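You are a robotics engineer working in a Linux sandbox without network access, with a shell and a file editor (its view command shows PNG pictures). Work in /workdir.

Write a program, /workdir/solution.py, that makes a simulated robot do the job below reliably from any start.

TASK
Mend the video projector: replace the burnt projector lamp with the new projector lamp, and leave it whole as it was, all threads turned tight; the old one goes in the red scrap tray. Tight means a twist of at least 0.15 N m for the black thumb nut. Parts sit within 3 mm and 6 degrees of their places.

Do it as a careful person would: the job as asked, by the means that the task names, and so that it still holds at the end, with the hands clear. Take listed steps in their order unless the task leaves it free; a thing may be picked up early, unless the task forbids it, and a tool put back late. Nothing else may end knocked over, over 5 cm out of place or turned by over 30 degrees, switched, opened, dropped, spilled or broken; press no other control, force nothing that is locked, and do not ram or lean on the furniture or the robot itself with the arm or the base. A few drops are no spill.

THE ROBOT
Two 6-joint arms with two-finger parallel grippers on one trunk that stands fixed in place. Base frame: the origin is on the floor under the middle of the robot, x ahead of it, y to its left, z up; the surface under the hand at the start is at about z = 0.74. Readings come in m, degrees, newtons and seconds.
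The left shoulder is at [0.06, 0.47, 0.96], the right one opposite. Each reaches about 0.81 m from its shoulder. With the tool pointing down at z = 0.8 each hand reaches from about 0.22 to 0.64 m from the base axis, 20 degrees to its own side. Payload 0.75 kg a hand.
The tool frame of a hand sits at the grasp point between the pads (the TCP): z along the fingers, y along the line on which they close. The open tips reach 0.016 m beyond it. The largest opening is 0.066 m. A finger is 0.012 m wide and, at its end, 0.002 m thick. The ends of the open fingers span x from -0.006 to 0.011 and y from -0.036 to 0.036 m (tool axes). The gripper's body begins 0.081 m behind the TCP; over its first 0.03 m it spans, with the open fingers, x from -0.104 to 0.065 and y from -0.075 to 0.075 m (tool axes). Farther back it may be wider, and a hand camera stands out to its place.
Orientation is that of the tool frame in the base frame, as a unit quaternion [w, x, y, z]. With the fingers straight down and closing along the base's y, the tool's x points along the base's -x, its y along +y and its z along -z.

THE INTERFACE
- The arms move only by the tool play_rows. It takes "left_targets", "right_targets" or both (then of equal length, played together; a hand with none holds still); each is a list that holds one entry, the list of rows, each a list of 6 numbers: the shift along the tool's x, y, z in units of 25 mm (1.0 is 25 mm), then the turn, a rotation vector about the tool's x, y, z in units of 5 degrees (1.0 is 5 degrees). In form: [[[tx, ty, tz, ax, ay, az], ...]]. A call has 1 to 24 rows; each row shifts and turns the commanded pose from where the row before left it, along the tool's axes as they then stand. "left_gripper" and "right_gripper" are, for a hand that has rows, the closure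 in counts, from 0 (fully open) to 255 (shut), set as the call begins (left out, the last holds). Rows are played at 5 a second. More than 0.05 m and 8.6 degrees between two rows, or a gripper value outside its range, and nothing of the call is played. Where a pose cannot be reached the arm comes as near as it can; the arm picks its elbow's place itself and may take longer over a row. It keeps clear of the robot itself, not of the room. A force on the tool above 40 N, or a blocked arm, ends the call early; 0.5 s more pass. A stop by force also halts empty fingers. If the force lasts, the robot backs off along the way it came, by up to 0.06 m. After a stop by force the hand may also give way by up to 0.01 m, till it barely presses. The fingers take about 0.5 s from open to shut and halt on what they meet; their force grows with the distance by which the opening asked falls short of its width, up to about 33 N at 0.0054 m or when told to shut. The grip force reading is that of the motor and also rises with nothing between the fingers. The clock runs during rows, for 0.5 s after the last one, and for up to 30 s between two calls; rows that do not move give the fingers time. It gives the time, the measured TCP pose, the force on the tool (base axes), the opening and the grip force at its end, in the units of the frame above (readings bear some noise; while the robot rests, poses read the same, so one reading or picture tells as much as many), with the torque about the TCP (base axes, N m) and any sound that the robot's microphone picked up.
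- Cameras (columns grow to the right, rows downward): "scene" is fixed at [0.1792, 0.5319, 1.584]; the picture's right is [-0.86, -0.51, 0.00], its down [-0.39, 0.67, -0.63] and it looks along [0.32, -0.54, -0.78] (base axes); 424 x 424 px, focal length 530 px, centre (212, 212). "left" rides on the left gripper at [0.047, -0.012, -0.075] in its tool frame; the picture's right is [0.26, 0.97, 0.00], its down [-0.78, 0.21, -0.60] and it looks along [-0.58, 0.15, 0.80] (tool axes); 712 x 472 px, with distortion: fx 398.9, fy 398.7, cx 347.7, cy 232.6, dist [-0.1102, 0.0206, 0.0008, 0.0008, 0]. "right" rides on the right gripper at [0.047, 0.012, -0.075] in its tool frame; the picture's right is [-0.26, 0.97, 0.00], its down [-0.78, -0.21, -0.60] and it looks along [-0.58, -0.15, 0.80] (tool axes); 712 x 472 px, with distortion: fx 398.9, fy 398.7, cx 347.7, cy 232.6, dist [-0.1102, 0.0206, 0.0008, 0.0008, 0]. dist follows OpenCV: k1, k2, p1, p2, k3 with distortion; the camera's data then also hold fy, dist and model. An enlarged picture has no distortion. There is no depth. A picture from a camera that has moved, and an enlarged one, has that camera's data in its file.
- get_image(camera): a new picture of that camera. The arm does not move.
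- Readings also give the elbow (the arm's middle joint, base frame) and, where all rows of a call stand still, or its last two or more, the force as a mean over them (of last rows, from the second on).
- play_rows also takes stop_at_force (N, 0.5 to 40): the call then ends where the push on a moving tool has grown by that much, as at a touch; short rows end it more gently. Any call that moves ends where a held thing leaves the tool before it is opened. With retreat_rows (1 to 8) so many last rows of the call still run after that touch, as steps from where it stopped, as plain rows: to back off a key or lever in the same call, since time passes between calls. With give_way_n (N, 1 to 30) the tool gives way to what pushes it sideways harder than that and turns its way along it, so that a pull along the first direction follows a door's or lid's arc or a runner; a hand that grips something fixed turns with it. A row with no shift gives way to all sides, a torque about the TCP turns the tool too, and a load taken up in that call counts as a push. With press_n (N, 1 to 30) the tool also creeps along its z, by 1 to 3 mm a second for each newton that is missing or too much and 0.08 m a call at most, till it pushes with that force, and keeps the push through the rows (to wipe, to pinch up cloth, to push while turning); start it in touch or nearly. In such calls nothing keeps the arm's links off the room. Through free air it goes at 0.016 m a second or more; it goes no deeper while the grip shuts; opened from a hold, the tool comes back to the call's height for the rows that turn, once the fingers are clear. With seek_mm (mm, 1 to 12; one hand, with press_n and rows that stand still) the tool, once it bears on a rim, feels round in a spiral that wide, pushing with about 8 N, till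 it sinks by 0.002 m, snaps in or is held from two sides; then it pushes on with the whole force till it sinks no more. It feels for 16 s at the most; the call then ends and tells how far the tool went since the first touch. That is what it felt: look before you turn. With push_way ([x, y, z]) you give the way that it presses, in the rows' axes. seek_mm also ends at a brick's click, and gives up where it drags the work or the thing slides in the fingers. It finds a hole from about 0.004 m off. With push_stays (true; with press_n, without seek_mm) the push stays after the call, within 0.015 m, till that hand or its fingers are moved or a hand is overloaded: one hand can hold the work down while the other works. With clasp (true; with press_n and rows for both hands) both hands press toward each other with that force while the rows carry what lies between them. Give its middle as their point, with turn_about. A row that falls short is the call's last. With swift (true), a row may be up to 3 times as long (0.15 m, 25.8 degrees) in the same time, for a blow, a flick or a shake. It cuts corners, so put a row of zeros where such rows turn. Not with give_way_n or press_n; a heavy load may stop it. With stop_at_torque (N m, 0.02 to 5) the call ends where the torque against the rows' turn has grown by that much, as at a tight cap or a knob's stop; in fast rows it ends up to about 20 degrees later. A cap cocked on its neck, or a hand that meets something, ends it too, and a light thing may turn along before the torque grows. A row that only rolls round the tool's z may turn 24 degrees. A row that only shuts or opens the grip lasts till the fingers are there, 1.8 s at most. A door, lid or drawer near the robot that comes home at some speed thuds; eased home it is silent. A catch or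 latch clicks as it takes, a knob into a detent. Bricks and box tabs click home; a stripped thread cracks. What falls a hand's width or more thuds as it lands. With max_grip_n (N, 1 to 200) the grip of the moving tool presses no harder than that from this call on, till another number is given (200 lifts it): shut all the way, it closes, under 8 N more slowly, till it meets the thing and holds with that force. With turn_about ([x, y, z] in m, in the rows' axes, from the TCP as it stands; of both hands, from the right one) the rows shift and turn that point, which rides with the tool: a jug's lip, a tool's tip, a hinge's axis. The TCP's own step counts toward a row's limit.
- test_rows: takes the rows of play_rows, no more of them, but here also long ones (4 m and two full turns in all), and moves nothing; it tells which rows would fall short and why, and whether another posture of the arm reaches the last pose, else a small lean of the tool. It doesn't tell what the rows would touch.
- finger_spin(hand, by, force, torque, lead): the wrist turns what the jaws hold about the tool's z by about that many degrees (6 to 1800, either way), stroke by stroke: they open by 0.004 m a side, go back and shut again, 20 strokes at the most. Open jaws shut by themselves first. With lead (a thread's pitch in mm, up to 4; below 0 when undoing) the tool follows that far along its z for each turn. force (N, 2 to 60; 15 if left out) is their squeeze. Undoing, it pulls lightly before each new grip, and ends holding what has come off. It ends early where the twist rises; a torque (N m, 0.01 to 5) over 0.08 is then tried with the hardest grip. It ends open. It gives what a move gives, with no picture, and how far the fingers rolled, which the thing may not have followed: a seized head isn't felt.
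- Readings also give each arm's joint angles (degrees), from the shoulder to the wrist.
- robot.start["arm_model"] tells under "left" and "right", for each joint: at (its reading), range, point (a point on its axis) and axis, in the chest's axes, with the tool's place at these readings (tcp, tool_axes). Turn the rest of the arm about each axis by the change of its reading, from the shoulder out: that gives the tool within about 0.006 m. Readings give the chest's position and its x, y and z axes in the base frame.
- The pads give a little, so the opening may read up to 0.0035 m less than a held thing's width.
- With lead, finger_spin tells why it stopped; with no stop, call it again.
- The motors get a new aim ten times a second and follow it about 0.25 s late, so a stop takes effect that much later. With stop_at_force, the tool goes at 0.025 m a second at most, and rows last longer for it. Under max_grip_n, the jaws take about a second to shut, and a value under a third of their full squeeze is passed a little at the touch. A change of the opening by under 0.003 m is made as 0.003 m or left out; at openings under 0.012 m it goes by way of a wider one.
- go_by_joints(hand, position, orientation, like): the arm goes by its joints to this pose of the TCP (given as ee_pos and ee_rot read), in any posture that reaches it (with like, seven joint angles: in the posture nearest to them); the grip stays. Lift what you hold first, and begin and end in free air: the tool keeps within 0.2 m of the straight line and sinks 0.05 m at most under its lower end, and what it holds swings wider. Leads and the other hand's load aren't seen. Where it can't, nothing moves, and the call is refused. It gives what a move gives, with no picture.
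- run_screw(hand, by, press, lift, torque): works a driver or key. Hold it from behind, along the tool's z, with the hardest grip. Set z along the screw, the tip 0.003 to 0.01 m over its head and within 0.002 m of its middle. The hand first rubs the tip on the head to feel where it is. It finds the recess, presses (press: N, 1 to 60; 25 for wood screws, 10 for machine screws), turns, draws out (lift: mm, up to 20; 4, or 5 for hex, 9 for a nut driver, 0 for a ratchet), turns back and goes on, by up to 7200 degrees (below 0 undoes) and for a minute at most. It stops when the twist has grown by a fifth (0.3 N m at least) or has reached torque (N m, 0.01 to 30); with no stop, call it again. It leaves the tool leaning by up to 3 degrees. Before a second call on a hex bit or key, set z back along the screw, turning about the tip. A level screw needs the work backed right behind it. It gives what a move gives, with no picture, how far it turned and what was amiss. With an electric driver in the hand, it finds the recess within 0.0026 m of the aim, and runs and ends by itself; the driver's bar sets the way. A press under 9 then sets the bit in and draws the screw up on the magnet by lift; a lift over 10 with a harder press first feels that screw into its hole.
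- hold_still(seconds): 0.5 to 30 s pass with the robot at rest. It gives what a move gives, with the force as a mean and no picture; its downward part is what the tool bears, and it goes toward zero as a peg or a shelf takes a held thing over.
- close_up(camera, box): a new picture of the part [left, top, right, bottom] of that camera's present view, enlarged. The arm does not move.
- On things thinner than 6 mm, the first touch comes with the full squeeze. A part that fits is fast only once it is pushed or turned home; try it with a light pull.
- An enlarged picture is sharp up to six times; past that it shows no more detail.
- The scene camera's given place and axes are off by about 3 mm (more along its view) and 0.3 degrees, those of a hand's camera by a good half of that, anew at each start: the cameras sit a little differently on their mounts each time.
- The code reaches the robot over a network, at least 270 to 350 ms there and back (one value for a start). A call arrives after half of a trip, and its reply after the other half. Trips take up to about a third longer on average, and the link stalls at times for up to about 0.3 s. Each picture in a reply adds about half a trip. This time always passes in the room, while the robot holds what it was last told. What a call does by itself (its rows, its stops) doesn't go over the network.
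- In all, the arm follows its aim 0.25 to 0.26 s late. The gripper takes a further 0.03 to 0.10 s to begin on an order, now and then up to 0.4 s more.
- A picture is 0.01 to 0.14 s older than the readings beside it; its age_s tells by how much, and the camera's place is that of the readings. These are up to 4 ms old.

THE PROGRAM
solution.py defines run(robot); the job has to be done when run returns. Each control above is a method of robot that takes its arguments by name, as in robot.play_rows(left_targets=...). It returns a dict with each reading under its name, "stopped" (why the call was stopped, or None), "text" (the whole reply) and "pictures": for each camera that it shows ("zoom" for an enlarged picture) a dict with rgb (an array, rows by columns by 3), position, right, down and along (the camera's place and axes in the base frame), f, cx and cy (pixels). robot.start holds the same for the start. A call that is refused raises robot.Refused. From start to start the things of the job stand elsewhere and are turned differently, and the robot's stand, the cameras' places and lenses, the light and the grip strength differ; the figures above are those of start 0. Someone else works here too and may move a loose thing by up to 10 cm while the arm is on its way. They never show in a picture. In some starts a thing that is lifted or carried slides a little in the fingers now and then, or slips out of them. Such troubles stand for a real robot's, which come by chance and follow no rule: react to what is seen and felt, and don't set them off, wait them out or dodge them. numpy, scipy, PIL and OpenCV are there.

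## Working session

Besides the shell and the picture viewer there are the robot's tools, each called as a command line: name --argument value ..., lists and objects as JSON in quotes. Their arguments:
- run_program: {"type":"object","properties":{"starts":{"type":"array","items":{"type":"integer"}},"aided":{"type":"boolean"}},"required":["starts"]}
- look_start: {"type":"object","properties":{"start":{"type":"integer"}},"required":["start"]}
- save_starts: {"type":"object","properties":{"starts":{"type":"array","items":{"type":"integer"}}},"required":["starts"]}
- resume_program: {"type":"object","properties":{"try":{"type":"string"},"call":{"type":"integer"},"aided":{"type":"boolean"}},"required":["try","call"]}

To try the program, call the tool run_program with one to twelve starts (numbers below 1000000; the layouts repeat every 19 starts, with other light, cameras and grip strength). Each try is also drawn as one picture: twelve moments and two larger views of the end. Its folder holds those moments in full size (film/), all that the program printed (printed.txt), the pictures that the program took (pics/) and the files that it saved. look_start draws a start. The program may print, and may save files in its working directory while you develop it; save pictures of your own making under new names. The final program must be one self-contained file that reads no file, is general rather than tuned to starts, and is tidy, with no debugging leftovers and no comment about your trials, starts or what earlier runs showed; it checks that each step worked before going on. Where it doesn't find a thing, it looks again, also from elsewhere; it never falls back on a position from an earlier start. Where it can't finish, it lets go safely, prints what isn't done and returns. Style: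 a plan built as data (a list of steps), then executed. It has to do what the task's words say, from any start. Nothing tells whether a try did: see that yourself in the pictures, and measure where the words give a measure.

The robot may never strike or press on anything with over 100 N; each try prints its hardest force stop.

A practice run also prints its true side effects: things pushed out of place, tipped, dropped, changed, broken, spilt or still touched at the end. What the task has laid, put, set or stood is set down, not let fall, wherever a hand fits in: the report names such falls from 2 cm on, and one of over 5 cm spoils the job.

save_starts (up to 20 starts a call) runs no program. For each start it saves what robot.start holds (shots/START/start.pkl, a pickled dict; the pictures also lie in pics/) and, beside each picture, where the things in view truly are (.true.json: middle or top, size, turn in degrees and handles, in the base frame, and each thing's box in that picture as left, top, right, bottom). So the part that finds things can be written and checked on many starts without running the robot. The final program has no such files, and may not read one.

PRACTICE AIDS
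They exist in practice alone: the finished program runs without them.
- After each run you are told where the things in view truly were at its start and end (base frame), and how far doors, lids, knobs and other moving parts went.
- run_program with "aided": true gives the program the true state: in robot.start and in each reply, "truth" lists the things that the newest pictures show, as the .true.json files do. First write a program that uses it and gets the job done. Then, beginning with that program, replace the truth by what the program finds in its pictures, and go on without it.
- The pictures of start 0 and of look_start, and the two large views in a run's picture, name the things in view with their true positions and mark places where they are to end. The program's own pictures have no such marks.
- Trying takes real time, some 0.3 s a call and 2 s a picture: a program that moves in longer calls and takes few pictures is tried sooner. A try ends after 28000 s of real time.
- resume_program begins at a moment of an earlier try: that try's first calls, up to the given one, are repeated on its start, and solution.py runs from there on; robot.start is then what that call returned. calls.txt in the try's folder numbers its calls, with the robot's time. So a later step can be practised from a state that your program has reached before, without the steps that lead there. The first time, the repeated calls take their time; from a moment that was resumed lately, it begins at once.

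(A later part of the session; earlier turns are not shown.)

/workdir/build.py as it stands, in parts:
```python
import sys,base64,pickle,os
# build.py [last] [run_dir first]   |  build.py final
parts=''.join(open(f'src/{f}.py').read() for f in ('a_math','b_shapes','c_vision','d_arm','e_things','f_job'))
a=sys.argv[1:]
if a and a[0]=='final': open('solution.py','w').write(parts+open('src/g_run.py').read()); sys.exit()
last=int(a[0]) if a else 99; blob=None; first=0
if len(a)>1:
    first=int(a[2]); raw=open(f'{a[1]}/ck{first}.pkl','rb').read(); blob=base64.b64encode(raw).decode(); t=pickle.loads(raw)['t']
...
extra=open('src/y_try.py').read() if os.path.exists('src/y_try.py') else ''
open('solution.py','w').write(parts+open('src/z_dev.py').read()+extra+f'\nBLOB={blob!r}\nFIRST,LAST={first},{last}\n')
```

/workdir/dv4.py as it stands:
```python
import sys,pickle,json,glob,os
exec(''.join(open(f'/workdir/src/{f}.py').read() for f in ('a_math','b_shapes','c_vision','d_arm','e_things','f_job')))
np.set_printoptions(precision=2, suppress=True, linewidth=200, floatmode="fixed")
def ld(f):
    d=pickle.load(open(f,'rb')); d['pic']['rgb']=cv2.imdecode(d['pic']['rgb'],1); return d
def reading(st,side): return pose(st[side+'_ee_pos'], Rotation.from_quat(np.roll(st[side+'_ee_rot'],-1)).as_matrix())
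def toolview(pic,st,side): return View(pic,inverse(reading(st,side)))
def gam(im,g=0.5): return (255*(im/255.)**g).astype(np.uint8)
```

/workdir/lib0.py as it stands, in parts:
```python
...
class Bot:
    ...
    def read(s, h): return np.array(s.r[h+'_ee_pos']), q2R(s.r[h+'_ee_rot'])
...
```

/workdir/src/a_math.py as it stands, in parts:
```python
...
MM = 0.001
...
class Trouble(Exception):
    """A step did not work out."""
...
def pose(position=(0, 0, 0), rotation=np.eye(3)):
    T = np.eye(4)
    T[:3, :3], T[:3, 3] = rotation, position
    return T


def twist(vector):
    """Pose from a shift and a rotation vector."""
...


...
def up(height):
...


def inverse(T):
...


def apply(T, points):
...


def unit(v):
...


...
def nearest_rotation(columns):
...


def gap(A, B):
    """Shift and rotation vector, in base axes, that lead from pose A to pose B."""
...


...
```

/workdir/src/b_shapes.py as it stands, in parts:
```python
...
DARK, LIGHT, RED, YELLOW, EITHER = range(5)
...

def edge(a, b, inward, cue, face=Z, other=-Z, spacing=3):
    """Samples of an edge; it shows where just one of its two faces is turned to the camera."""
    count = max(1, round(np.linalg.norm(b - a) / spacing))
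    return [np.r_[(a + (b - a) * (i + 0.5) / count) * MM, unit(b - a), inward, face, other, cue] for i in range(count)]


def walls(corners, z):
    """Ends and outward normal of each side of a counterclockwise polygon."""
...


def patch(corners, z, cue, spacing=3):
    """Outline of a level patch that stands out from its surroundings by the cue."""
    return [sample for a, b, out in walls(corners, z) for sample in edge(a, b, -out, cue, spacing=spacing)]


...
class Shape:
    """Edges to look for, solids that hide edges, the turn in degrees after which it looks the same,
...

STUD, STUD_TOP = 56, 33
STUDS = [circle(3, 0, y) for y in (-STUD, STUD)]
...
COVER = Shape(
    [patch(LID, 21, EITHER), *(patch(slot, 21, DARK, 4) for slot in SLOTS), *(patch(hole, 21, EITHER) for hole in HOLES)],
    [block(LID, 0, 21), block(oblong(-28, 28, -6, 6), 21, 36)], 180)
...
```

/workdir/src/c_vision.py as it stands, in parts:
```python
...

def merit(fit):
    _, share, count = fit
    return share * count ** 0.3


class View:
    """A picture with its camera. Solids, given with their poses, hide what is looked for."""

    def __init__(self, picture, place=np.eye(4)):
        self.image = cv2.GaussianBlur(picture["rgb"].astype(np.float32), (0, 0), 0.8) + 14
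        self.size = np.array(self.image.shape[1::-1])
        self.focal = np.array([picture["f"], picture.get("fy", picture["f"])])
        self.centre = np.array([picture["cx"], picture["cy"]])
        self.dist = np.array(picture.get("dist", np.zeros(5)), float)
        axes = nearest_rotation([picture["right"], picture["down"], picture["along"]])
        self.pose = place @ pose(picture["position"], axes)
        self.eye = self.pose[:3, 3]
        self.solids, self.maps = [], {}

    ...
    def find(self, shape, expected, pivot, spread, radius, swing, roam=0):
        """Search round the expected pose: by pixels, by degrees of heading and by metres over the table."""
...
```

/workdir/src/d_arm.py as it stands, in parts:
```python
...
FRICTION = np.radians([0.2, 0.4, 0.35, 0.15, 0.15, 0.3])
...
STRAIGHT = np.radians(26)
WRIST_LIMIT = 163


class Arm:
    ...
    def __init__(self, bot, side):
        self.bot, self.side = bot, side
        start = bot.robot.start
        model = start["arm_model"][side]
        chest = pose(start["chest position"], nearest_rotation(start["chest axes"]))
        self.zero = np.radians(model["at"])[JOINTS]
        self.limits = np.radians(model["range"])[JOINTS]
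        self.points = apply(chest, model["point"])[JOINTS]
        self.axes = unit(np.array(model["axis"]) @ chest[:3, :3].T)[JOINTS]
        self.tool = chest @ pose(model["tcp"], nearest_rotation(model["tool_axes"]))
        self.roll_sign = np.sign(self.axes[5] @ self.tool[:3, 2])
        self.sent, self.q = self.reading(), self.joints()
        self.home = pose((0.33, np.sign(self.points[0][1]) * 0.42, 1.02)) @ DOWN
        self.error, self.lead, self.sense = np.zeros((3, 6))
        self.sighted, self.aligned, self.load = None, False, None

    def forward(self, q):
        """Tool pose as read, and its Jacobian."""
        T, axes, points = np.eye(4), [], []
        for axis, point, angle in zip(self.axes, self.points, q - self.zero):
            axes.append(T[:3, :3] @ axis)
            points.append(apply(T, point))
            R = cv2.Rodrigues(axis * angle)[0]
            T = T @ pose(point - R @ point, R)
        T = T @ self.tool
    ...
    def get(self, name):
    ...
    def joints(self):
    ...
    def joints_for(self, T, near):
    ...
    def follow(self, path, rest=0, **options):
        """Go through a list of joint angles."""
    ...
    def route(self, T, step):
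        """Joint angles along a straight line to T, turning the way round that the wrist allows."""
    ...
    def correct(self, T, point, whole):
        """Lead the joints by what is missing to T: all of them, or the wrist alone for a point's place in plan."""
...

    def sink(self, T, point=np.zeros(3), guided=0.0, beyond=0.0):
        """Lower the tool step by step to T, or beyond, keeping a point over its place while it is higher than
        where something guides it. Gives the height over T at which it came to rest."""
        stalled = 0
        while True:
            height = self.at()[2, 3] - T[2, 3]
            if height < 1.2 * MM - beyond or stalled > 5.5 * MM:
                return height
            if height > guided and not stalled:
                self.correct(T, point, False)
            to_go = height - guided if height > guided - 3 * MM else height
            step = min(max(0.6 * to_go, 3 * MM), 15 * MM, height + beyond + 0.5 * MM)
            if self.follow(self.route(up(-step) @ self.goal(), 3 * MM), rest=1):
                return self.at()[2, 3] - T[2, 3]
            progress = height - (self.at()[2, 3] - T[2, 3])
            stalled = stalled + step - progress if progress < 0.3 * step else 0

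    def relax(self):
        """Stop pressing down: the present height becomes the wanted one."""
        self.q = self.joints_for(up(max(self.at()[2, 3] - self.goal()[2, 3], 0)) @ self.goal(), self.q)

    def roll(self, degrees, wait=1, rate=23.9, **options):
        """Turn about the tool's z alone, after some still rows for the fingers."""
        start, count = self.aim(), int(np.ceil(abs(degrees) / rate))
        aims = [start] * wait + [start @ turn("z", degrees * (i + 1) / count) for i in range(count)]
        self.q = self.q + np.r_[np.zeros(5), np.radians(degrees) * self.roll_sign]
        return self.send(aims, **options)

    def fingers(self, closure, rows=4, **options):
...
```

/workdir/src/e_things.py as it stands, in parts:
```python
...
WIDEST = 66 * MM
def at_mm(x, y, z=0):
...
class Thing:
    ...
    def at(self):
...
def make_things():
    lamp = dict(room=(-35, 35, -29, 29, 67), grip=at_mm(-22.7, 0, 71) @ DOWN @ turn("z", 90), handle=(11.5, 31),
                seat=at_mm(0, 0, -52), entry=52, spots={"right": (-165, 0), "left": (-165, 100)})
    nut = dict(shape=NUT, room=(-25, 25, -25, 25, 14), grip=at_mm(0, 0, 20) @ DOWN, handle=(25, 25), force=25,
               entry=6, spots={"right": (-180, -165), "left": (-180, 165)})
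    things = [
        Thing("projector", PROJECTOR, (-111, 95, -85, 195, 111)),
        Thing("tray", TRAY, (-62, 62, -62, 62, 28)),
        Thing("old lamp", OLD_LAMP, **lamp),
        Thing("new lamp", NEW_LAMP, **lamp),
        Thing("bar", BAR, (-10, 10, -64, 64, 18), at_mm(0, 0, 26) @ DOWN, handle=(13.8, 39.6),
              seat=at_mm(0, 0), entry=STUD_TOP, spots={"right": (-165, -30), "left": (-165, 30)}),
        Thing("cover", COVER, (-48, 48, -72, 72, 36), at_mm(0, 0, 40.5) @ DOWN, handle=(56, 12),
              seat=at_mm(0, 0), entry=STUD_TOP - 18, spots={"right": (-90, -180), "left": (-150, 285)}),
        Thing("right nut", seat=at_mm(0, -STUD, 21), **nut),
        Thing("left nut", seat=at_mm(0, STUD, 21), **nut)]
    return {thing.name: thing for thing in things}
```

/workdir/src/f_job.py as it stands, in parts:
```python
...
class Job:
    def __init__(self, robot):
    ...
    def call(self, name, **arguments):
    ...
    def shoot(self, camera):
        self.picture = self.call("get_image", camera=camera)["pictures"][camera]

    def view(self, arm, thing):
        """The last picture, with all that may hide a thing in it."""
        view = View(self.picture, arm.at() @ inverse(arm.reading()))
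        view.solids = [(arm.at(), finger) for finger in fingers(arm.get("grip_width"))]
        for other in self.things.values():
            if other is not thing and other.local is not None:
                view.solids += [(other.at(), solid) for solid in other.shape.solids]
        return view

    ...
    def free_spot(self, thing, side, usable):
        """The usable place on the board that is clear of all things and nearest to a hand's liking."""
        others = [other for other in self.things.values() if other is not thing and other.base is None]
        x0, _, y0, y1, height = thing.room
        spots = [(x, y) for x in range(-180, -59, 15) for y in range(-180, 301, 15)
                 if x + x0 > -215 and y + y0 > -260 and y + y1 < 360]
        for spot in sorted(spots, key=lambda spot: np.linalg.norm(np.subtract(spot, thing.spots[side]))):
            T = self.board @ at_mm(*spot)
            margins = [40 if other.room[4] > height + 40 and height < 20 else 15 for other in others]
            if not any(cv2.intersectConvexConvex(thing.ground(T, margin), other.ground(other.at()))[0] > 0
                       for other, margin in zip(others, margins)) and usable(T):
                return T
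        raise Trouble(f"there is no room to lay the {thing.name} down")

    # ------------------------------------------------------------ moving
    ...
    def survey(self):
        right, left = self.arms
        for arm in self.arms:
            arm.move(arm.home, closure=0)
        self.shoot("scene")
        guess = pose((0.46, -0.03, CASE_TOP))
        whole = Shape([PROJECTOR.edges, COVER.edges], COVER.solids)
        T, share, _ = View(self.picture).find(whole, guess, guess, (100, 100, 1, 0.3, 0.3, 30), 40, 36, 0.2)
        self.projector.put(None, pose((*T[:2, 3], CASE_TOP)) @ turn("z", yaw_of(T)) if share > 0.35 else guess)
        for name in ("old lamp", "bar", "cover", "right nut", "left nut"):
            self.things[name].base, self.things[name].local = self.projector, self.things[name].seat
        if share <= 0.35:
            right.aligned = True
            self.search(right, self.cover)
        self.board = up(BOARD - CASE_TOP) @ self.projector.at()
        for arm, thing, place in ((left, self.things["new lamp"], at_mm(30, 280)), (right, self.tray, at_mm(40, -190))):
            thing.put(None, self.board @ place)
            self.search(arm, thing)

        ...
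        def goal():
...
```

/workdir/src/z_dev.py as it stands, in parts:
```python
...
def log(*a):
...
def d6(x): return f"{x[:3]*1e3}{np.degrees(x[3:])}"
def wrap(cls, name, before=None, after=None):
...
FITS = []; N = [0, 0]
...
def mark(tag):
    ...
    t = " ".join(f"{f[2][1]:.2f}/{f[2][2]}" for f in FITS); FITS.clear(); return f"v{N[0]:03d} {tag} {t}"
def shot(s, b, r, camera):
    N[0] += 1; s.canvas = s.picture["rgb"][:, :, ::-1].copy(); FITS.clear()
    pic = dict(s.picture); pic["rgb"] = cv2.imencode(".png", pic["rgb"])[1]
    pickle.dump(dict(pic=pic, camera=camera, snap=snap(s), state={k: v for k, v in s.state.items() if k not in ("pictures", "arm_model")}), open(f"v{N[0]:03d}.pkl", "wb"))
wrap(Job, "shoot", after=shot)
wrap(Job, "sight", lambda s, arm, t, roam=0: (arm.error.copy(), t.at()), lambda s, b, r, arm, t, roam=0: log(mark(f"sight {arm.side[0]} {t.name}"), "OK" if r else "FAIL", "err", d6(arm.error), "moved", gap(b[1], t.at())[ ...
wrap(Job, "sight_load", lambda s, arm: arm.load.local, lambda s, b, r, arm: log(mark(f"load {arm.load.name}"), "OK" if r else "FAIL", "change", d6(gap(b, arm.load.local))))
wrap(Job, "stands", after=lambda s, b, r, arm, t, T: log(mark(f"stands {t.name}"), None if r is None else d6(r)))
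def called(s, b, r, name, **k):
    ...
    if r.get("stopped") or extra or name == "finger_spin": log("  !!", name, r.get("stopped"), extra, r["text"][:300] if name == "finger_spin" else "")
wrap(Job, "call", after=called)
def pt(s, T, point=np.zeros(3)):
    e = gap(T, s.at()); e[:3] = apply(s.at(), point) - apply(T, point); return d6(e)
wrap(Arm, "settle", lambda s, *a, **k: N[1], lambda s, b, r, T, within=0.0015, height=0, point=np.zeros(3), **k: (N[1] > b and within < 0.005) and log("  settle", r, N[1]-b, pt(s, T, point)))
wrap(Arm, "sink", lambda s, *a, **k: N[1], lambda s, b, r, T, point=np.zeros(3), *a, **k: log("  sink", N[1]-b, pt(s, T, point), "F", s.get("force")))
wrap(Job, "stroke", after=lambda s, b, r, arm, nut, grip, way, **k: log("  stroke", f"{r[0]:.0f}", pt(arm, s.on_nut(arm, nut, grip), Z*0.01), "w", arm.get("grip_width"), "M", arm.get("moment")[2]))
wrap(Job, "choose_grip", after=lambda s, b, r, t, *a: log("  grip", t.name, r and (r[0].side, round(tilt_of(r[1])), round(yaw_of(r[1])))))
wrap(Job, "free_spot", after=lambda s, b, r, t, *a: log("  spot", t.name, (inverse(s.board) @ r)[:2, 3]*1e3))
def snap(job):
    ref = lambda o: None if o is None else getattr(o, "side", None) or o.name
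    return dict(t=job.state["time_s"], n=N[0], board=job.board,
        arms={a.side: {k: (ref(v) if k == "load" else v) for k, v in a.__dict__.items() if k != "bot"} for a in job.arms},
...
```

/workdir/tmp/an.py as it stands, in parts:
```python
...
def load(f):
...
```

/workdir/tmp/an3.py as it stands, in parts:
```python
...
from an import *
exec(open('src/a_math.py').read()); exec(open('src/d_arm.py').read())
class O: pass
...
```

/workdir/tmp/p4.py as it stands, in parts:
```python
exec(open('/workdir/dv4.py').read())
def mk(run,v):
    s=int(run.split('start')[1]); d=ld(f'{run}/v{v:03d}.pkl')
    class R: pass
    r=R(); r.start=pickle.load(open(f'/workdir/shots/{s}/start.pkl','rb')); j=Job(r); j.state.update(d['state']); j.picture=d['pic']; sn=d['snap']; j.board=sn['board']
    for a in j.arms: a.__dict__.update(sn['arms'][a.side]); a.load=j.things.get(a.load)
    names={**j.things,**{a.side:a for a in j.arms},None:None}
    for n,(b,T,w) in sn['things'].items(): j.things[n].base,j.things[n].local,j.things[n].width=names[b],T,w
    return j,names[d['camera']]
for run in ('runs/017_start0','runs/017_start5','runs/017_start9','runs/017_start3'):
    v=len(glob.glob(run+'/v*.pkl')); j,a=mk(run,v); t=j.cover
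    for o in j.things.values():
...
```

```bash
cd /workdir && python3 - <<'E'
p='src/b_shapes.py'; s=open(p).read()
s=s.replace('''def edge(a, b, inward, cue, face=Z, other=-Z, spacing=3):
    """Samples of an edge; it shows where just one of its two faces is turned to the camera."""
    count = max(1, round(np.linalg.norm(b - a) / spacing))''','''def edge(a, b, inward, cue, face=Z, other=-Z, spacing=3, least=1):
    """Samples of an edge; it shows where just one of its two faces is turned to the camera."""
    count = max(least, round(np.linalg.norm(b - a) / spacing))''')
s=s.replace('''def patch(corners, z, cue, spacing=3):''','''def patch(corners, z, cue, spacing=3, least=1):''')
s=s.replace('''    return [sample for a, b, out in walls(corners, z) for sample in edge(a, b, -out, cue, spacing=spacing)]''','''    return [sample for a, b, out in walls(corners, z) for sample in edge(a, b, -out, cue, Z, -Z, spacing, least)]''')
s=s.replace("patch(slot, 21, DARK, 4) for","patch(slot, 21, DARK, 6, 3) for")
s=s.replace('''STUD, STUD_TOP = 56, 33''','''def jaws(opening, camera_side):
    """The fingers' silhouettes as their camera sees them; it sits nearer to one of them."""
    near = [(14.83, 16.59, -16.54), (8.21, 0.48, 18.22), (-1.35, -0.07, 16.13), (-25.85, 6.72, -49.88)]
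    far = [(16.09, 18.66, -22.28), (8.49, 0.03, 16.99), (-1.5, -0.29, 16.28), (-22.22, 5.65, -40.28)]
    outlines = []
    for side, corners in ((camera_side, near), (-camera_side, far)):
        corners = (np.array(corners) + (0, opening / MM / 2, 0)) * (1, side, 1)
        outlines += [edge(a, b, unit(corners.mean(0) - (a + b) / 2), DARK, spacing=2) for a, b in zip(corners, corners[1:])]
    return Shape(outlines, [])


STUD, STUD_TOP = 56, 33''')
open(p,'w').write(s)

p='src/c_vision.py'; s=open(p).read()
s=s.replace('''def merit(fit):''','''def camera_of(picture):
    return pose(picture["position"], nearest_rotation([picture["right"], picture["down"], picture["along"]]))


def merit(fit):''')
s=s.replace("def __init__(self, picture, place=np.eye(4)):","def __init__(self, picture, camera):")
s=s.replace('''        axes = nearest_rotation([picture["right"], picture["down"], picture["along"]])
        self.pose = place @ pose(picture["position"], axes)
        self.eye = self.pose[:3, 3]
''','''        self.pose, self.eye = camera, camera[:3, 3]
''')
open(p,'w').write(s)

p='src/d_arm.py'; s=open(p).read()
s=s.replace('''        self.sighted, self.aligned, self.load = None, False, None
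''','''        self.sighted, self.aligned, self.load = None, False, None
        self.mount, self.calibrated = inverse(self.reading()) @ camera_of(start["pictures"][side]), False

    def calibrate(self, picture):
        """Find the camera's true place on the hand from how it sees the open fingers."""
        shape, view = jaws(self.get("grip_width"), np.sign(self.mount[1, 3])), View(picture, self.mount)
        seen, share, _ = view.find(shape, np.eye(4), self.mount, (3, 3, 5, 0.2, 0.2, 0.2), 36, 0)
        if share > 0.8:
            self.mount, self.calibrated = inverse(seen) @ self.mount, True
''')
old=s[s.index("    def sink("):s.index("    def roll(")]
new='''    def sink(self, T, point=np.zeros(3), guided=0.0, beyond=0.0):
        """Lower the tool step by step to T, or beyond, until it bears on something. A point is kept over its place
        while it is higher than where something guides it. Gives the height over T at which it came to rest."""
        limit = np.inf
        for _ in range(25):
            height = self.at()[2, 3] - T[2, 3]
            if self.get("force")[2] > limit:
                break
            self.relax(keep_aim=True)
            if height < 1.2 * MM - beyond:
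                break
            if height > guided:
                self.correct(T, point, False)
            to_go = height - guided if height > guided - 3 * MM else height
            step = min(max(0.6 * to_go, 2.5 * MM), 15 * MM, height + beyond + 0.5 * MM)
            if self.follow(self.route(up(-step) @ self.goal(), 3 * MM), rest=1):
                break
            limit = min(limit, np.clip(self.get("force")[2], 1.5, 7) + TOUCH)
        return self.at()[2, 3] - T[2, 3]

    def relax(self, keep_aim=False):
        """Make the present height the wanted one: either that stops the pressing, or the joints' lead takes it up."""
        q = self.joints_for(up(self.at()[2, 3] - self.goal()[2, 3]) @ self.goal(), self.q)
        self.lead, self.q = self.lead + keep_aim * (self.q - q), q

'''
s=s.replace(old,new).replace("WRIST_LIMIT = 163","WRIST_LIMIT = 163\nTOUCH = 5")
open(p,'w').write(s)

p='src/f_job.py'; s=open(p).read()
s=s.replace('''        self.picture = self.call("get_image", camera=camera)["pictures"][camera]
''','''        self.picture = self.call("get_image", camera=camera)["pictures"][camera]
        for arm in self.arms:
            if arm.side == camera and not arm.calibrated and arm.get("grip_width") > WIDEST - 3 * MM:
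                arm.calibrate(self.picture)
''')
s=s.replace("view = View(self.picture, arm.at() @ inverse(arm.reading()))","view = View(self.picture, arm.at() @ arm.mount)")
s=s.replace('''        T, share, _ = View(self.picture).find(whole, guess, guess, (100, 100, 1, 0.3, 0.3, 30), 40, 36, 0.2)''','''        view = View(self.picture, camera_of(self.picture))
        T, share, _ = view.find(whole, guess, guess, (100, 100, 1, 0.3, 0.3, 30), 40, 36, 0.2)''')
old=s[s.index("        others = [other for other in self.things.values() if other is not thing and other.base is None]"):s.index('        raise Trouble(f"there is no room')]
new='''        x0, _, y0, y1, height = thing.room
        others = [(other.ground(other.at()), 12 if height > 20 else 50 if other.room[4] > 60 else 30)
                  for other in self.things.values() if other is not thing and other.base is None]
        spots = [(x, y) for x in range(-180, -59, 15) for y in range(-180, 301, 15)
                 if x + x0 > -215 and y + y0 > -260 and y + y1 < 360]
        for spot in sorted(spots, key=lambda spot: np.abs(np.subtract(spot, thing.spots[side])) @ (3, 1)):
            T = self.board @ at_mm(*spot)
            if not any(cv2.intersectConvexConvex(thing.ground(T, margin), ground)[0] > 0
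                       for ground, margin in others) and usable(T):
                return T
'''
s=s.replace(old,new)
open(p,'w').write(s)
p='src/e_things.py'; s=open(p).read()
s=s.replace("room=(-25, 25, -25, 25, 14)","room=(-13, 13, -13, 13, 14)")
open(p,'w').write(s)
p='src/z_dev.py'; s=open(p).read()
s=s.replace('''wrap(Job, "call", after=called)''','''wrap(Job, "call", after=called)
def traced(s, b, r, aims, closure=None, **k):
    import sys
    f, names = sys._getframe(2), []
    while f and len(names) < 3:
        if f.f_code.co_name not in ("g", "follow"): names.append(f.f_code.co_name)
        f = f.f_back
    with open("trace.txt", "a") as o: print(f"{s.bot.state['time_s']:6.1f} {s.side[0]} {'<'.join(names)[:24]:24s} n{len(aims):2d} z{s.at()[2,3]*1e3:6.1f} off", d6(gap(s.goal(), s.at())), "aim-q", " ".join(f"{v:5.2f}" for v in np.degrees(s.q + s.lead + FRICTION * s.sense - s.joints())), "F", np.round(s.get("force")).astype(int), f"w{s.get('grip_width')*1e3:.1f}", file=o)
    with open("trace.pkl", "ab") as o: pickle.dump(dict(t=s.bot.state["time_s"], side=s.side, who=names, n=len(aims), q=s.q, aim=s.q + s.lead + FRICTION * s.sense, at=s.joints(), F=s.get("force"), M=s.get("moment"), stop=r), o)
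wrap(Arm, "send", after=traced)
wrap(Arm, "calibrate", lambda s, p: s.mount, lambda s, b, r, p: log(mark("mount"), s.calibrated, d6(gap(b, s.mount))))''')
s=s.replace('''def shot(s, b, r, camera):
    N[0] += 1; s.canvas = s.picture["rgb"][:, :, ::-1].copy(); FITS.clear()
''','''def shot(s, b, r, camera):
''').replace('''wrap(Job, "shoot", after=shot)''','''wrap(Job, "shoot", after=shot)
def fresh(s, b, r, name, **k):
    if name == "get_image": N[0] += 1; s.canvas = r["pictures"][k["camera"]]["rgb"][:, :, ::-1].copy(); FITS.clear()
wrap(Job, "call", after=fresh)''')
open(p,'w').write(s)
s=open('dv4.py').read().replace("def toolview(pic,st,side): return View(pic,inverse(reading(st,side)))","def toolview(pic,st,side): return View(pic,inverse(reading(st,side))@camera_of(pic))")
s+='''
def mk(run,v):
    d=ld(f'{run}/v{v:03d}.pkl')
    class R: pass
    r=R(); r.start=pickle.load(open(f'/workdir/shots/0/start.pkl','rb')); j=Job(r); j.state.update(d['state']); j.picture=d['pic']; sn=d['snap']; j.board=sn['board']
    for a in j.arms: a.__dict__.update(sn['arms'][a.side]); a.load=j.things.get(a.load)
    names={**j.things,**{a.side:a for a in j.arms},None:None}
    for n,(b,T,w) in sn['things'].items(): j.things[n].base,j.things[n].local,j.things[n].width=names[b],T,w
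    return j,names.get(d['camera'])
'''
open('dv4.py','w').write(s)
E
cat > tmp/p5.py <<'E'
exec(open('/workdir/dv4.py').read())
V,keys,E=pickle.load(open('tmp/fb.pkl','rb')); out=[]
class R: pass
f=View.find; sh=[]
def g(s,*a): r=f(s,*a); sh.append(r[1]); return r
View.find=g
for (s,c),e in zip(keys,E):
    r=R(); r.start=pickle.load(open(f'/workdir/shots/{s}/start.pkl','rb')); j=Job(r); a=j.arms[c=='left']; a.calibrate(r.start['pictures'][c]); sg=1 if c=='right' else -1
    M=pose(np.array([47.1,12.5*sg,-75.3])*MM,Rotation.from_euler('zyz',[-90,36.65,-165.1*sg],degrees=True).as_matrix())@twist(e)
    P=np.array([0,0,0.03]); d=(apply(a.mount@inverse(M),P)-P)*1e3
    if a.calibrated: out.append(d)
    if not a.calibrated or np.abs(d).max()>.4: print(s,c,sh[-1],d)
print(np.std(out,0),np.sort(sh))
E
python3 tmp/p5.py; for s in 0 3 5 9; do python3 fake.py $s & done; wait
```

```text
0 left 0.75 [ 1.21  0.31 -2.13]
1 left 0.7672413793103449 [-0.92  0.66 -1.39]
2 right 0.7672413793103449 [ 0.78 -2.32 -0.17]
3 left 0.7844827586206896 [ 0.99 -0.72 -1.16]
4 left 0.7241379310344828 [-0.05 -0.50 -1.95]
5 left 0.75 [ 0.03  0.64 -2.40]
6 left 0.7586206896551724 [-0.24 -0.44  0.44]
6 right 0.7327586206896551 [ 5.05  2.65 -1.16]
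7 left 0.7844827586206896 [-0.53 -0.32  0.73]
8 left 0.7413793103448276 [-1.11 -0.53 -1.13]
9 left 0.7758620689655172 [ 0.31 -0.07 -2.22]
9 right 0.7241379310344828 [0.09 2.17 1.71]
10 left 0.7844827586206896 [ 1.60 -0.71 -1.94]
11 left 0.7931034482758621 [-0.92 -0.81 -2.02]
11 right 0.7327586206896551 [ 0.19 -1.06 -0.13]
13 left 0.7758620689655172 [ 2.42 -1.33 -3.38]
14 left 0.75 [ 1.65  0.81 -1.27]
15 left 0.7672413793103449 [-1.19  1.87  0.49]
16 left 0.7327586206896551 [-0.38  1.15 -1.21]
17 left 0.6810344827586207 [-0.72  0.67  2.00]
17 right 0.7565217391304347 [-2.38 -2.01 -2.32]
18 left 0.6982758620689655 [-0.89  0.56 -0.88]
1000 left 0.7758620689655172 [-1.42 -0.83 -3.51]
1000 right 0.7844827586206896 [-0.27 -0.49  0.72]
1001 left 0.7413793103448276 [ 3.00 -1.06 -0.59]
1001 right 0.7155172413793104 [-2.07 -2.07  0.74]
1002 left 0.7413793103448276 [-2.33  0.21  0.95]
1003 right 0.7586206896551724 [0.94 1.16 1.24]
1004 left 0.7758620689655172 [-0.98 -2.19 -1.74]
1004 right 0.6982758620689655 [-0.67 -2.80  1.50]
1005 left 0.7413793103448276 [ 0.76 -2.22 -2.41]
1005 right 0.7327586206896551 [ 1.15 -0.61  0.13]
1006 left 0.6724137931034483 [-1.50  1.47  0.89]
1007 left 0.75 [-1.34 -0.41  0.93]
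1008 left 0.7413793103448276 [ 1.98  2.54 -0.13]
1009 left 0.7586206896551724 [ 1.85  2.11 -1.33]
1009 right 0.7758620689655172 [-1.55 -1.36  0.42]
1010 left 0.7758620689655172 [-0.86 -1.52  0.19]
1010 right 0.7155172413793104 [ 1.06  2.53 -2.87]
1011 left 0.7068965517241379 [-1.44 -1.20  0.41]
1012 right 0.7844827586206896 [ 1.91  1.72 -2.97]
1013 left 0.7586206896551724 [-0.78 -0.50 -0.66]
1013 right 0.6982758620689655 [ 0.53 -1.48  0.18]
1014 left 0.6810344827586207 [-1.25 -2.16  0.85]
1014 right 0.7931034482758621 [ 1.42  1.05 -1.85]
1015 left 0.7241379310344828 [ 1.41  0.81 -1.75]
1016 left 0.75 [-0.75  1.64 -0.67]
1016 right 0.75 [ 0.13  0.99 -1.08]
1017 left 0.7672413793103449 [-1.87  2.50  0.25]
[0.04 0.01 0.04] [0.67 0.68 0.68 0.70 0.70 0.70 0.71 0.72 0.72 0.72 0.72 0.72 0.73 0.73 0.73 0.73 0.74 0.74 0.74 0.74 0.74 0.75 0.75 0.75 0.75 0.75 0.75 0.76 0.76 0.76 0.76 0.76 0.77 0.77 0.77 0.77 0.78 0.78 0.78
 0.78 0.78 0.78 0.78 0.78 0.78 0.78 0.78 0.79 0.79 0.80 0.80 0.80 0.80 0.80 0.80 0.81 0.81 0.82 0.82 0.83 0.83 0.83 0.84 0.84 0.84 0.84 0.84 0.84 0.84 0.84 0.85 0.85 0.85 0.85 0.87 0.87 0.87 0.87]
5 rn:l9/25(-180,165) ln:l0/25(-180,105) cc:l0/12(-150,285) bb:l0/40(-180,-15) ol:l0/12(-165,-120) ol:r0/12(50,-190) nl:l0/12 bb:l0/40 cc:l0/12 rn:l9/25 ln:l0/25 4s
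9 rn:r3/25(-180,-165) ln:l0/25(-180,165) cc:l12/12(-150,285) bb:l12/40(-180,30) ol:r12/12(50,-190) nl:l6/12 bb:l12/40 cc:l12/12 rn:r3/25 ln:l0/25 5s
0 rn:r0/25(-180,-165) ln:l6/25(-180,165) cc:r6/12(-90,-180) bb:r6/40(-180,-30) ol:r0/12(50,-190) nl:l0/12(-165,105) nl:r0/12 bb:r6/40 cc:r6/12 rn:r0/25 ln:l9/25 6s
3 rn:r0/25(-180,-165) ln:r0/25(-180,-105) cc:r0/12(-90,-180) bb:r0/40(-180,15) ol:r0/12(50,-190) nl:l0/12(-165,120) nl:r0/12 bb:r0/40 cc:r0/12 rn:r0/25 ln:r0/25 6s
```

```bash
cd /workdir && sed -i 's/if share > 0.8:/if share > 0.6:/' src/d_arm.py && python3 tmp/p5.py | cut -c1-100 && python3 - <<'E'
p='/workdir/src/d_arm.py'; s=open(p).read()
s=s.replace('''camera_of(start["pictures"][side]), False
''','''camera_of(start["pictures"][side]), False
        self.calibrate(start["pictures"][side])
''')
open(p,'w').write(s)
p='/workdir/src/z_dev.py'; s=open(p).read()
s=s.replace('''log(mark("mount"), s.calibrated, d6(gap(b, s.mount))))''','''print("mount", s.side, s.calibrated, d6(gap(b, s.mount))) if not s.calibrated else None)''')
open(p,'w').write(s)
E
python3 build.py
```

```text
[0.04 0.02 0.05] [0.67 0.68 0.68 0.70 0.70 0.70 0.71 0.72 0.72 0.72 0.72 0.72 0.73 0.73 0.73 0.73 0.
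 0.78 0.78 0.78 0.78 0.78 0.78 0.78 0.78 0.79 0.79 0.80 0.80 0.80 0.80 0.80 0.80 0.81 0.81 0.82 0.82
```

run_program --starts '[0,3,5,9,18,6]'

```text
start 0: the program ran to its end; ended at 551 s after 279 calls; force stops 1, the hardest at 40 N; side effects: pj burnt is still touched; picture: runs/019_start0/film.png
truly, at the start (base frame, m): new projector lamp middle [0.446, 0.273, 0.786], turned 65.0 degrees; grey lamp cover middle [0.447, -0.035, 0.848], turned -90.0 degrees; black thumb nut middle [0.447, 0.021, 0.858], turned -90.0 degrees; black thumb nut middle [0.447, -0.091, 0.858], turned -90.0 degrees; red scrap tray top [0.497, -0.225, 0.756], turned 90.0 degrees; video projector middle [0.439, 0.02, 0.807], turned -90.0 degrees; blue screen spray middle [0.272, -0.34, 0.795], turned -90.0 degrees; red scrap tray middle [0.497, -0.225, 0.766], turned -90.0 degrees; yellow swab tube middle [0.268, -0.398, 0.78], turned -90.0 degrees; green polish jar middle [0.272, 0.362, 0.769], turned -90.0 degrees; blue job board middle [0.507, 0.01, 0.746], turned -90.0 degrees; purple screen cloth middle [0.413, -0.4, 0.759], its own corners [[0.345, -0.31, 0.759], [0.418, -0.392, 0.741], [0.466, -0.446, 0.741], [0.441, -0.297, 0.74]], 24% lying open; red screen brush middle [0.268, 0.422, 0.785], turned -90.0 degrees; orange dust blower middle [0.582, -0.355, 0.792], turned -90.0 degrees; projector leaflet middle [0.682, 0.01, 0.885], turned -90.0 degrees
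truly, at the end (base frame, m): new projector lamp middle [0.446, 0.273, 0.786], turned 65.0 degrees; orange retaining bar middle [0.263, -0.064, 0.761], turned -90.0 degrees; grey lamp cover middle [0.356, -0.214, 0.77], turned -91.0 degrees; black thumb nut middle [0.265, 0.128, 0.759], turned -92.0 degrees; black thumb nut middle [0.267, -0.2, 0.759], turned -22.0 degrees; burnt projector lamp middle [0.2, -0.078, 0.866], turned -90.0 degrees; red scrap tray top [0.497, -0.225, 0.756], turned 90.0 degrees; red screen brush middle [0.268, 0.422, 0.785], turned -90.0 degrees; green polish jar middle [0.272, 0.362, 0.769], turned -90.0 degrees; blue screen spray middle [0.272, -0.34, 0.795], turned -90.0 degrees; video projector middle [0.439, 0.02, 0.807], turned -90.0 degrees; screen care caddy middle [0.452, 0.435, 0.755], turned -90.0 degrees; yellow swab tube middle [0.268, -0.398, 0.78], turned -90.0 degrees; grey replacement remote middle [0.337, 0.655, 0.749], turned 2.0 degrees; blue job board middle [0.507, 0.01, 0.746], turned -90.0 degrees; red scrap tray middle [0.497, -0.225, 0.766], turned -90.0 degrees
7 scrap ['old lamp'] something is under the old lamp
7 scrap ['old lamp'] something is under the old lamp
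7 scrap ['old lamp'] the right arm was stopped in row 2 (right hand): the force on the tool passed its limit at 40 N (the readings are from after the stop); the commanded pose is now the measured one

start 3: the program ran to its end; ended at 591 s after 301 calls; force stops 0; side effects: pj burnt is still touched; picture: runs/019_start3/film.png
truly, at the start (base frame, m): new projector lamp middle [0.457, 0.156, 0.786], turned -14.0 degrees; grey lamp cover middle [0.447, -0.135, 0.848], turned -90.0 degrees; black thumb nut middle [0.447, -0.079, 0.858], turned -90.0 degrees; black thumb nut middle [0.447, -0.191, 0.858], turned -90.0 degrees; red scrap tray top [0.497, -0.325, 0.756], turned 90.0 degrees; video projector middle [0.439, -0.08, 0.807], turned -90.0 degrees; red scrap tray middle [0.497, -0.325, 0.766], turned -90.0 degrees; green polish jar middle [0.272, 0.262, 0.769], turned -90.0 degrees; blue screen spray middle [0.272, -0.44, 0.795], turned -90.0 degrees; red screen brush middle [0.268, 0.322, 0.785], turned -90.0 degrees; blue job board middle [0.507, -0.09, 0.746], turned -90.0 degrees; yellow swab tube middle [0.268, -0.498, 0.78], turned -90.0 degrees; purple screen cloth middle [0.413, -0.5, 0.759], its own corners [[0.345, -0.41, 0.759], [0.418, -0.492, 0.741], [0.466, -0.546, 0.741], [0.441, -0.397, 0.74]], 24% lying open; projector leaflet middle [0.682, -0.09, 0.885], turned -90.0 degrees; orange dust blower middle [0.582, -0.455, 0.792], turned -90.0 degrees
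truly, at the end (base frame, m): new projector lamp middle [0.457, 0.156, 0.786], turned -14.0 degrees; orange retaining bar middle [0.265, -0.106, 0.761], turned -89.0 degrees; grey lamp cover middle [0.356, -0.314, 0.77], turned -89.0 degrees; black thumb nut middle [0.266, -0.225, 0.759], turned -74.0 degrees; black thumb nut middle [0.267, -0.299, 0.759], turned -21.0 degrees; burnt projector lamp middle [0.209, -0.127, 0.819], turned -90.0 degrees; red scrap tray top [0.497, -0.325, 0.756], turned 90.0 degrees; red screen brush middle [0.268, 0.322, 0.785], turned -90.0 degrees; video projector middle [0.439, -0.08, 0.807], turned -90.0 degrees; grey replacement remote middle [0.337, 0.555, 0.749], turned 2.0 degrees; green polish jar middle [0.272, 0.262, 0.769], turned -90.0 degrees; screen care caddy middle [0.452, 0.335, 0.755], turned -90.0 degrees; blue job board middle [0.507, -0.09, 0.746], turned -90.0 degrees; red tape gun middle [0.411, 0.66, 0.769], turned 0.0 degrees; red scrap tray middle [0.497, -0.325, 0.766], turned -90.0 degrees; caddy leaflet middle [0.697, 0.44, 0.873], turned -90.0 degrees
7 scrap ['old lamp'] something is under the old lamp
7 scrap ['old lamp'] something is under the old lamp
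7 scrap ['old lamp'] something is under the old lamp

start 5: the program ran to its end; ended at 185 s after 86 calls; force stops 0; side effects: none; picture: runs/019_start5/film.png
truly, at the start (base frame, m): new projector lamp middle [0.438, 0.373, 0.786], turned -9.0 degrees; grey lamp cover middle [0.447, 0.065, 0.848], turned -90.0 degrees; black thumb nut middle [0.447, 0.121, 0.858], turned -90.0 degrees; black thumb nut middle [0.447, 0.009, 0.858], turned -90.0 degrees; red scrap tray top [0.497, -0.125, 0.756], turned 90.0 degrees; video projector middle [0.439, 0.12, 0.807], turned -90.0 degrees; blue screen spray middle [0.272, -0.24, 0.795], turned -90.0 degrees; red scrap tray middle [0.497, -0.125, 0.766], turned -90.0 degrees; yellow swab tube middle [0.268, -0.298, 0.78], turned -90.0 degrees; green polish jar middle [0.272, 0.462, 0.769], turned -90.0 degrees; blue job board middle [0.507, 0.11, 0.746], turned -90.0 degrees; purple screen cloth middle [0.413, -0.3, 0.759], its own corners [[0.345, -0.21, 0.759], [0.418, -0.292, 0.741], [0.466, -0.346, 0.741], [0.441, -0.197, 0.74]], 24% lying open; red screen brush middle [0.268, 0.522, 0.785], turned -90.0 degrees; orange dust blower middle [0.582, -0.255, 0.792], turned -90.0 degrees; projector leaflet middle [0.682, 0.11, 0.885], turned -90.0 degrees; screen care caddy middle [0.452, 0.535, 0.755], turned -90.0 degrees
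truly, at the end (base frame, m): new projector lamp middle [0.438, 0.373, 0.786], turned -9.0 degrees; grey lamp cover middle [0.493, 0.076, 0.848], turned -72.0 degrees; black thumb nut middle [0.475, 0.129, 0.858], turned -72.0 degrees; black thumb nut middle [0.509, 0.023, 0.863], turned 102.0 degrees; red scrap tray top [0.497, -0.125, 0.756], turned 90.0 degrees; video projector middle [0.468, 0.126, 0.807], turned -72.0 degrees; blue job board middle [0.507, 0.11, 0.746], turned -90.0 degrees; green polish jar middle [0.272, 0.462, 0.769], turned -90.0 degrees; red scrap tray middle [0.497, -0.125, 0.766], turned -90.0 degrees; red screen brush middle [0.268, 0.522, 0.785], turned -90.0 degrees; projector leaflet middle [0.704, 0.119, 0.885], turned -90.0 degrees; screen care caddy middle [0.452, 0.535, 0.755], turned -90.0 degrees; orange dust blower middle [0.582, -0.255, 0.792], turned -90.0 degrees; blue screen spray middle [0.272, -0.24, 0.795], turned -90.0 degrees; purple screen cloth middle [0.413, -0.3, 0.759], its own corners [[0.345, -0.21, 0.759], [0.418, -0.292, 0.741], [0.466, -0.346, 0.741], [0.441, -0.197, 0.74]], 24% lying open; grey replacement remote middle [0.337, 0.755, 0.749], turned 2.0 degrees
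1 undo ['right nut'] the fingers have lost the right nut
1 undo ['right nut'] the fingers have lost the right nut
1 undo ['right nut'] the fingers have lost the right nut

start 9: the program ran to its end; ended at 1206 s after 654 calls; force stops 0; side effects: none; picture: runs/019_start9/film.png
truly, at the start (base frame, m): new projector lamp middle [0.435, 0.315, 0.786], turned -26.0 degrees; grey lamp cover middle [0.447, 0.015, 0.848], turned -90.0 degrees; black thumb nut middle [0.447, 0.071, 0.858], turned -90.0 degrees; black thumb nut middle [0.447, -0.041, 0.858], turned -90.0 degrees; red scrap tray top [0.497, -0.175, 0.756], turned 90.0 degrees; blue screen spray middle [0.272, -0.29, 0.795], turned -90.0 degrees; video projector middle [0.439, 0.07, 0.807], turned -90.0 degrees; red scrap tray middle [0.497, -0.175, 0.766], turned -90.0 degrees; yellow swab tube middle [0.268, -0.348, 0.78], turned -90.0 degrees; purple screen cloth middle [0.413, -0.35, 0.759], its own corners [[0.345, -0.26, 0.759], [0.418, -0.342, 0.741], [0.466, -0.396, 0.741], [0.441, -0.247, 0.74]], 24% lying open; blue job board middle [0.507, 0.06, 0.746], turned -90.0 degrees; red screen brush middle [0.268, 0.472, 0.785], turned -90.0 degrees; orange dust blower middle [0.582, -0.305, 0.792], turned -90.0 degrees; projector leaflet middle [0.682, 0.06, 0.885], turned -90.0 degrees; screen care caddy middle [0.452, 0.485, 0.755], turned -90.0 degrees
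truly, at the end (base frame, m): grey lamp cover middle [0.447, 0.014, 0.848], turned -90.0 degrees; black thumb nut middle [0.446, 0.071, 0.858], turned -55.0 degrees; black thumb nut middle [0.446, -0.041, 0.858], turned -93.0 degrees; burnt projector lamp middle [0.497, -0.176, 0.79], turned -92.0 degrees; red screen brush middle [0.268, 0.472, 0.785], turned -90.0 degrees; yellow swab tube middle [0.268, -0.348, 0.78], turned -90.0 degrees; green polish jar middle [0.272, 0.412, 0.769], turned -90.0 degrees; blue screen spray middle [0.272, -0.29, 0.795], turned -90.0 degrees; purple screen cloth middle [0.413, -0.35, 0.759], its own corners [[0.345, -0.26, 0.759], [0.418, -0.342, 0.741], [0.466, -0.396, 0.741], [0.441, -0.247, 0.74]], 24% lying open; screen care caddy middle [0.452, 0.485, 0.755], turned -90.0 degrees; orange dust blower middle [0.582, -0.305, 0.792], turned -90.0 degrees; red scrap tray middle [0.497, -0.175, 0.766], turned -90.0 degrees; video projector middle [0.438, 0.07, 0.807], turned -90.0 degrees

start 18: the program ran to its end; ended at 763 s after 428 calls; force stops 4, the hardest at 45 N; side effects: pj burnt was dropped, not set down; picture: runs/019_start18/film.png
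truly, at the start (base frame, m): new projector lamp middle [0.508, 0.206, 0.786], turned 22.0 degrees; grey lamp cover middle [0.497, -0.085, 0.848], turned -90.0 degrees; black thumb nut middle [0.497, -0.029, 0.858], turned -90.0 degrees; black thumb nut middle [0.497, -0.141, 0.858], turned -90.0 degrees; red scrap tray top [0.547, -0.275, 0.756], turned 90.0 degrees; video projector middle [0.489, -0.03, 0.807], turned -90.0 degrees; blue screen spray middle [0.322, -0.39, 0.795], turned -90.0 degrees; red scrap tray middle [0.547, -0.275, 0.766], turned -90.0 degrees; blue job board middle [0.557, -0.04, 0.746], turned -90.0 degrees; yellow swab tube middle [0.318, -0.448, 0.78], turned -90.0 degrees; purple screen cloth middle [0.463, -0.45, 0.759], its own corners [[0.395, -0.36, 0.759], [0.468, -0.442, 0.741], [0.516, -0.496, 0.741], [0.491, -0.347, 0.74]], 24% lying open; green polish jar middle [0.322, 0.312, 0.769], turned -90.0 degrees; red screen brush middle [0.318, 0.372, 0.785], turned -90.0 degrees; orange dust blower middle [0.632, -0.405, 0.792], turned -90.0 degrees; projector leaflet middle [0.732, -0.04, 0.885], turned -90.0 degrees
truly, at the end (base frame, m): new projector lamp middle [0.497, -0.081, 0.812], turned -93.0 degrees; orange retaining bar middle [0.396, -0.006, 0.761], turned -92.0 degrees; grey lamp cover middle [0.407, -0.266, 0.77], turned -90.0 degrees; black thumb nut middle [0.319, -0.172, 0.759], turned -82.0 degrees; black thumb nut middle [0.316, -0.251, 0.759], turned -29.0 degrees; burnt projector lamp middle [0.181, -0.114, 0.075], turned 138.0 degrees; red scrap tray top [0.547, -0.275, 0.756], turned 90.0 degrees; video projector middle [0.491, -0.026, 0.807], turned -93.0 degrees; green polish jar middle [0.322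, 0.312, 0.769], turned -90.0 degrees; blue job board middle [0.557, -0.04, 0.746], turned -90.0 degrees; screen care caddy middle [0.502, 0.385, 0.755], turned -90.0 degrees; red scrap tray middle [0.547, -0.275, 0.766], turned -90.0 degrees; blue screen spray middle [0.322, -0.39, 0.795], turned -90.0 degrees; projector leaflet middle [0.732, -0.04, 0.885], turned -90.0 degrees; red tape gun middle [0.461, 0.71, 0.769], turned 0.0 degrees; yellow swab tube middle [0.318, -0.448, 0.78], turned -90.0 degrees
7 scrap ['old lamp'] something is under the old lamp
9 fit ['bar'] the fingers have missed the bar
9 fit ['bar'] the fingers don't get down at the bar
9 fit ['bar'] the bar can't be made out from above

start 6: the program ran to its end; ended at 581 s after 301 calls; force stops 1, the hardest at 47 N; side effects: pj burnt is still touched; picture: runs/019_start6/film.png
truly, at the start (base frame, m): new projector lamp middle [0.593, 0.176, 0.786], turned -108.0 degrees; grey lamp cover middle [0.497, -0.135, 0.848], turned -90.0 degrees; black thumb nut middle [0.497, -0.079, 0.858], turned -90.0 degrees; black thumb nut middle [0.497, -0.191, 0.858], turned -90.0 degrees; red scrap tray top [0.547, -0.325, 0.756], turned 90.0 degrees; video projector middle [0.489, -0.08, 0.807], turned -90.0 degrees; green polish jar middle [0.322, 0.262, 0.769], turned -90.0 degrees; red screen brush middle [0.318, 0.322, 0.785], turned -90.0 degrees; blue job board middle [0.557, -0.09, 0.746], turned -90.0 degrees; blue screen spray middle [0.322, -0.44, 0.795], turned -90.0 degrees; screen care caddy middle [0.502, 0.335, 0.755], turned -90.0 degrees; yellow swab tube middle [0.318, -0.498, 0.78], turned -90.0 degrees; projector leaflet middle [0.732, -0.09, 0.885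], turned -90.0 degrees; red scrap tray middle [0.547, -0.325, 0.766], turned -90.0 degrees
truly, at the end (base frame, m): new projector lamp middle [0.593, 0.176, 0.786], turned -108.0 degrees; orange retaining bar middle [0.314, -0.103, 0.761], turned -89.0 degrees; grey lamp cover middle [0.409, -0.323, 0.77], turned -89.0 degrees; black thumb nut middle [0.317, -0.223, 0.759], turned -81.0 degrees; black thumb nut middle [0.317, -0.301, 0.759], turned -19.0 degrees; burnt projector lamp middle [0.442, -0.365, 0.971], turned -161.0 degrees; red scrap tray middle [0.547, -0.325, 0.766], turned -90.0 degrees; green polish jar middle [0.322, 0.262, 0.769], turned -90.0 degrees; purple screen cloth middle [0.463, -0.5, 0.759], its own corners [[0.395, -0.41, 0.759], [0.468, -0.492, 0.741], [0.516, -0.546, 0.741], [0.491, -0.397, 0.74]], 24% lying open; grey replacement remote middle [0.387, 0.555, 0.749], turned 2.0 degrees; orange dust blower middle [0.632, -0.455, 0.792], turned -90.0 degrees; video projector middle [0.489, -0.08, 0.807], turned -90.0 degrees; screen care caddy middle [0.502, 0.335, 0.755], turned -90.0 degrees; blue job board middle [0.557, -0.09, 0.746], turned -90.0 degrees; red tape gun middle [0.461, 0.66, 0.769], turned 0.0 degrees; projector leaflet middle [0.732, -0.09, 0.885], turned -90.0 degrees
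7 scrap ['old lamp'] something is under the old lamp
7 scrap ['old lamp'] something is under the old lamp
7 scrap ['old lamp'] the tray is not to be seen
```

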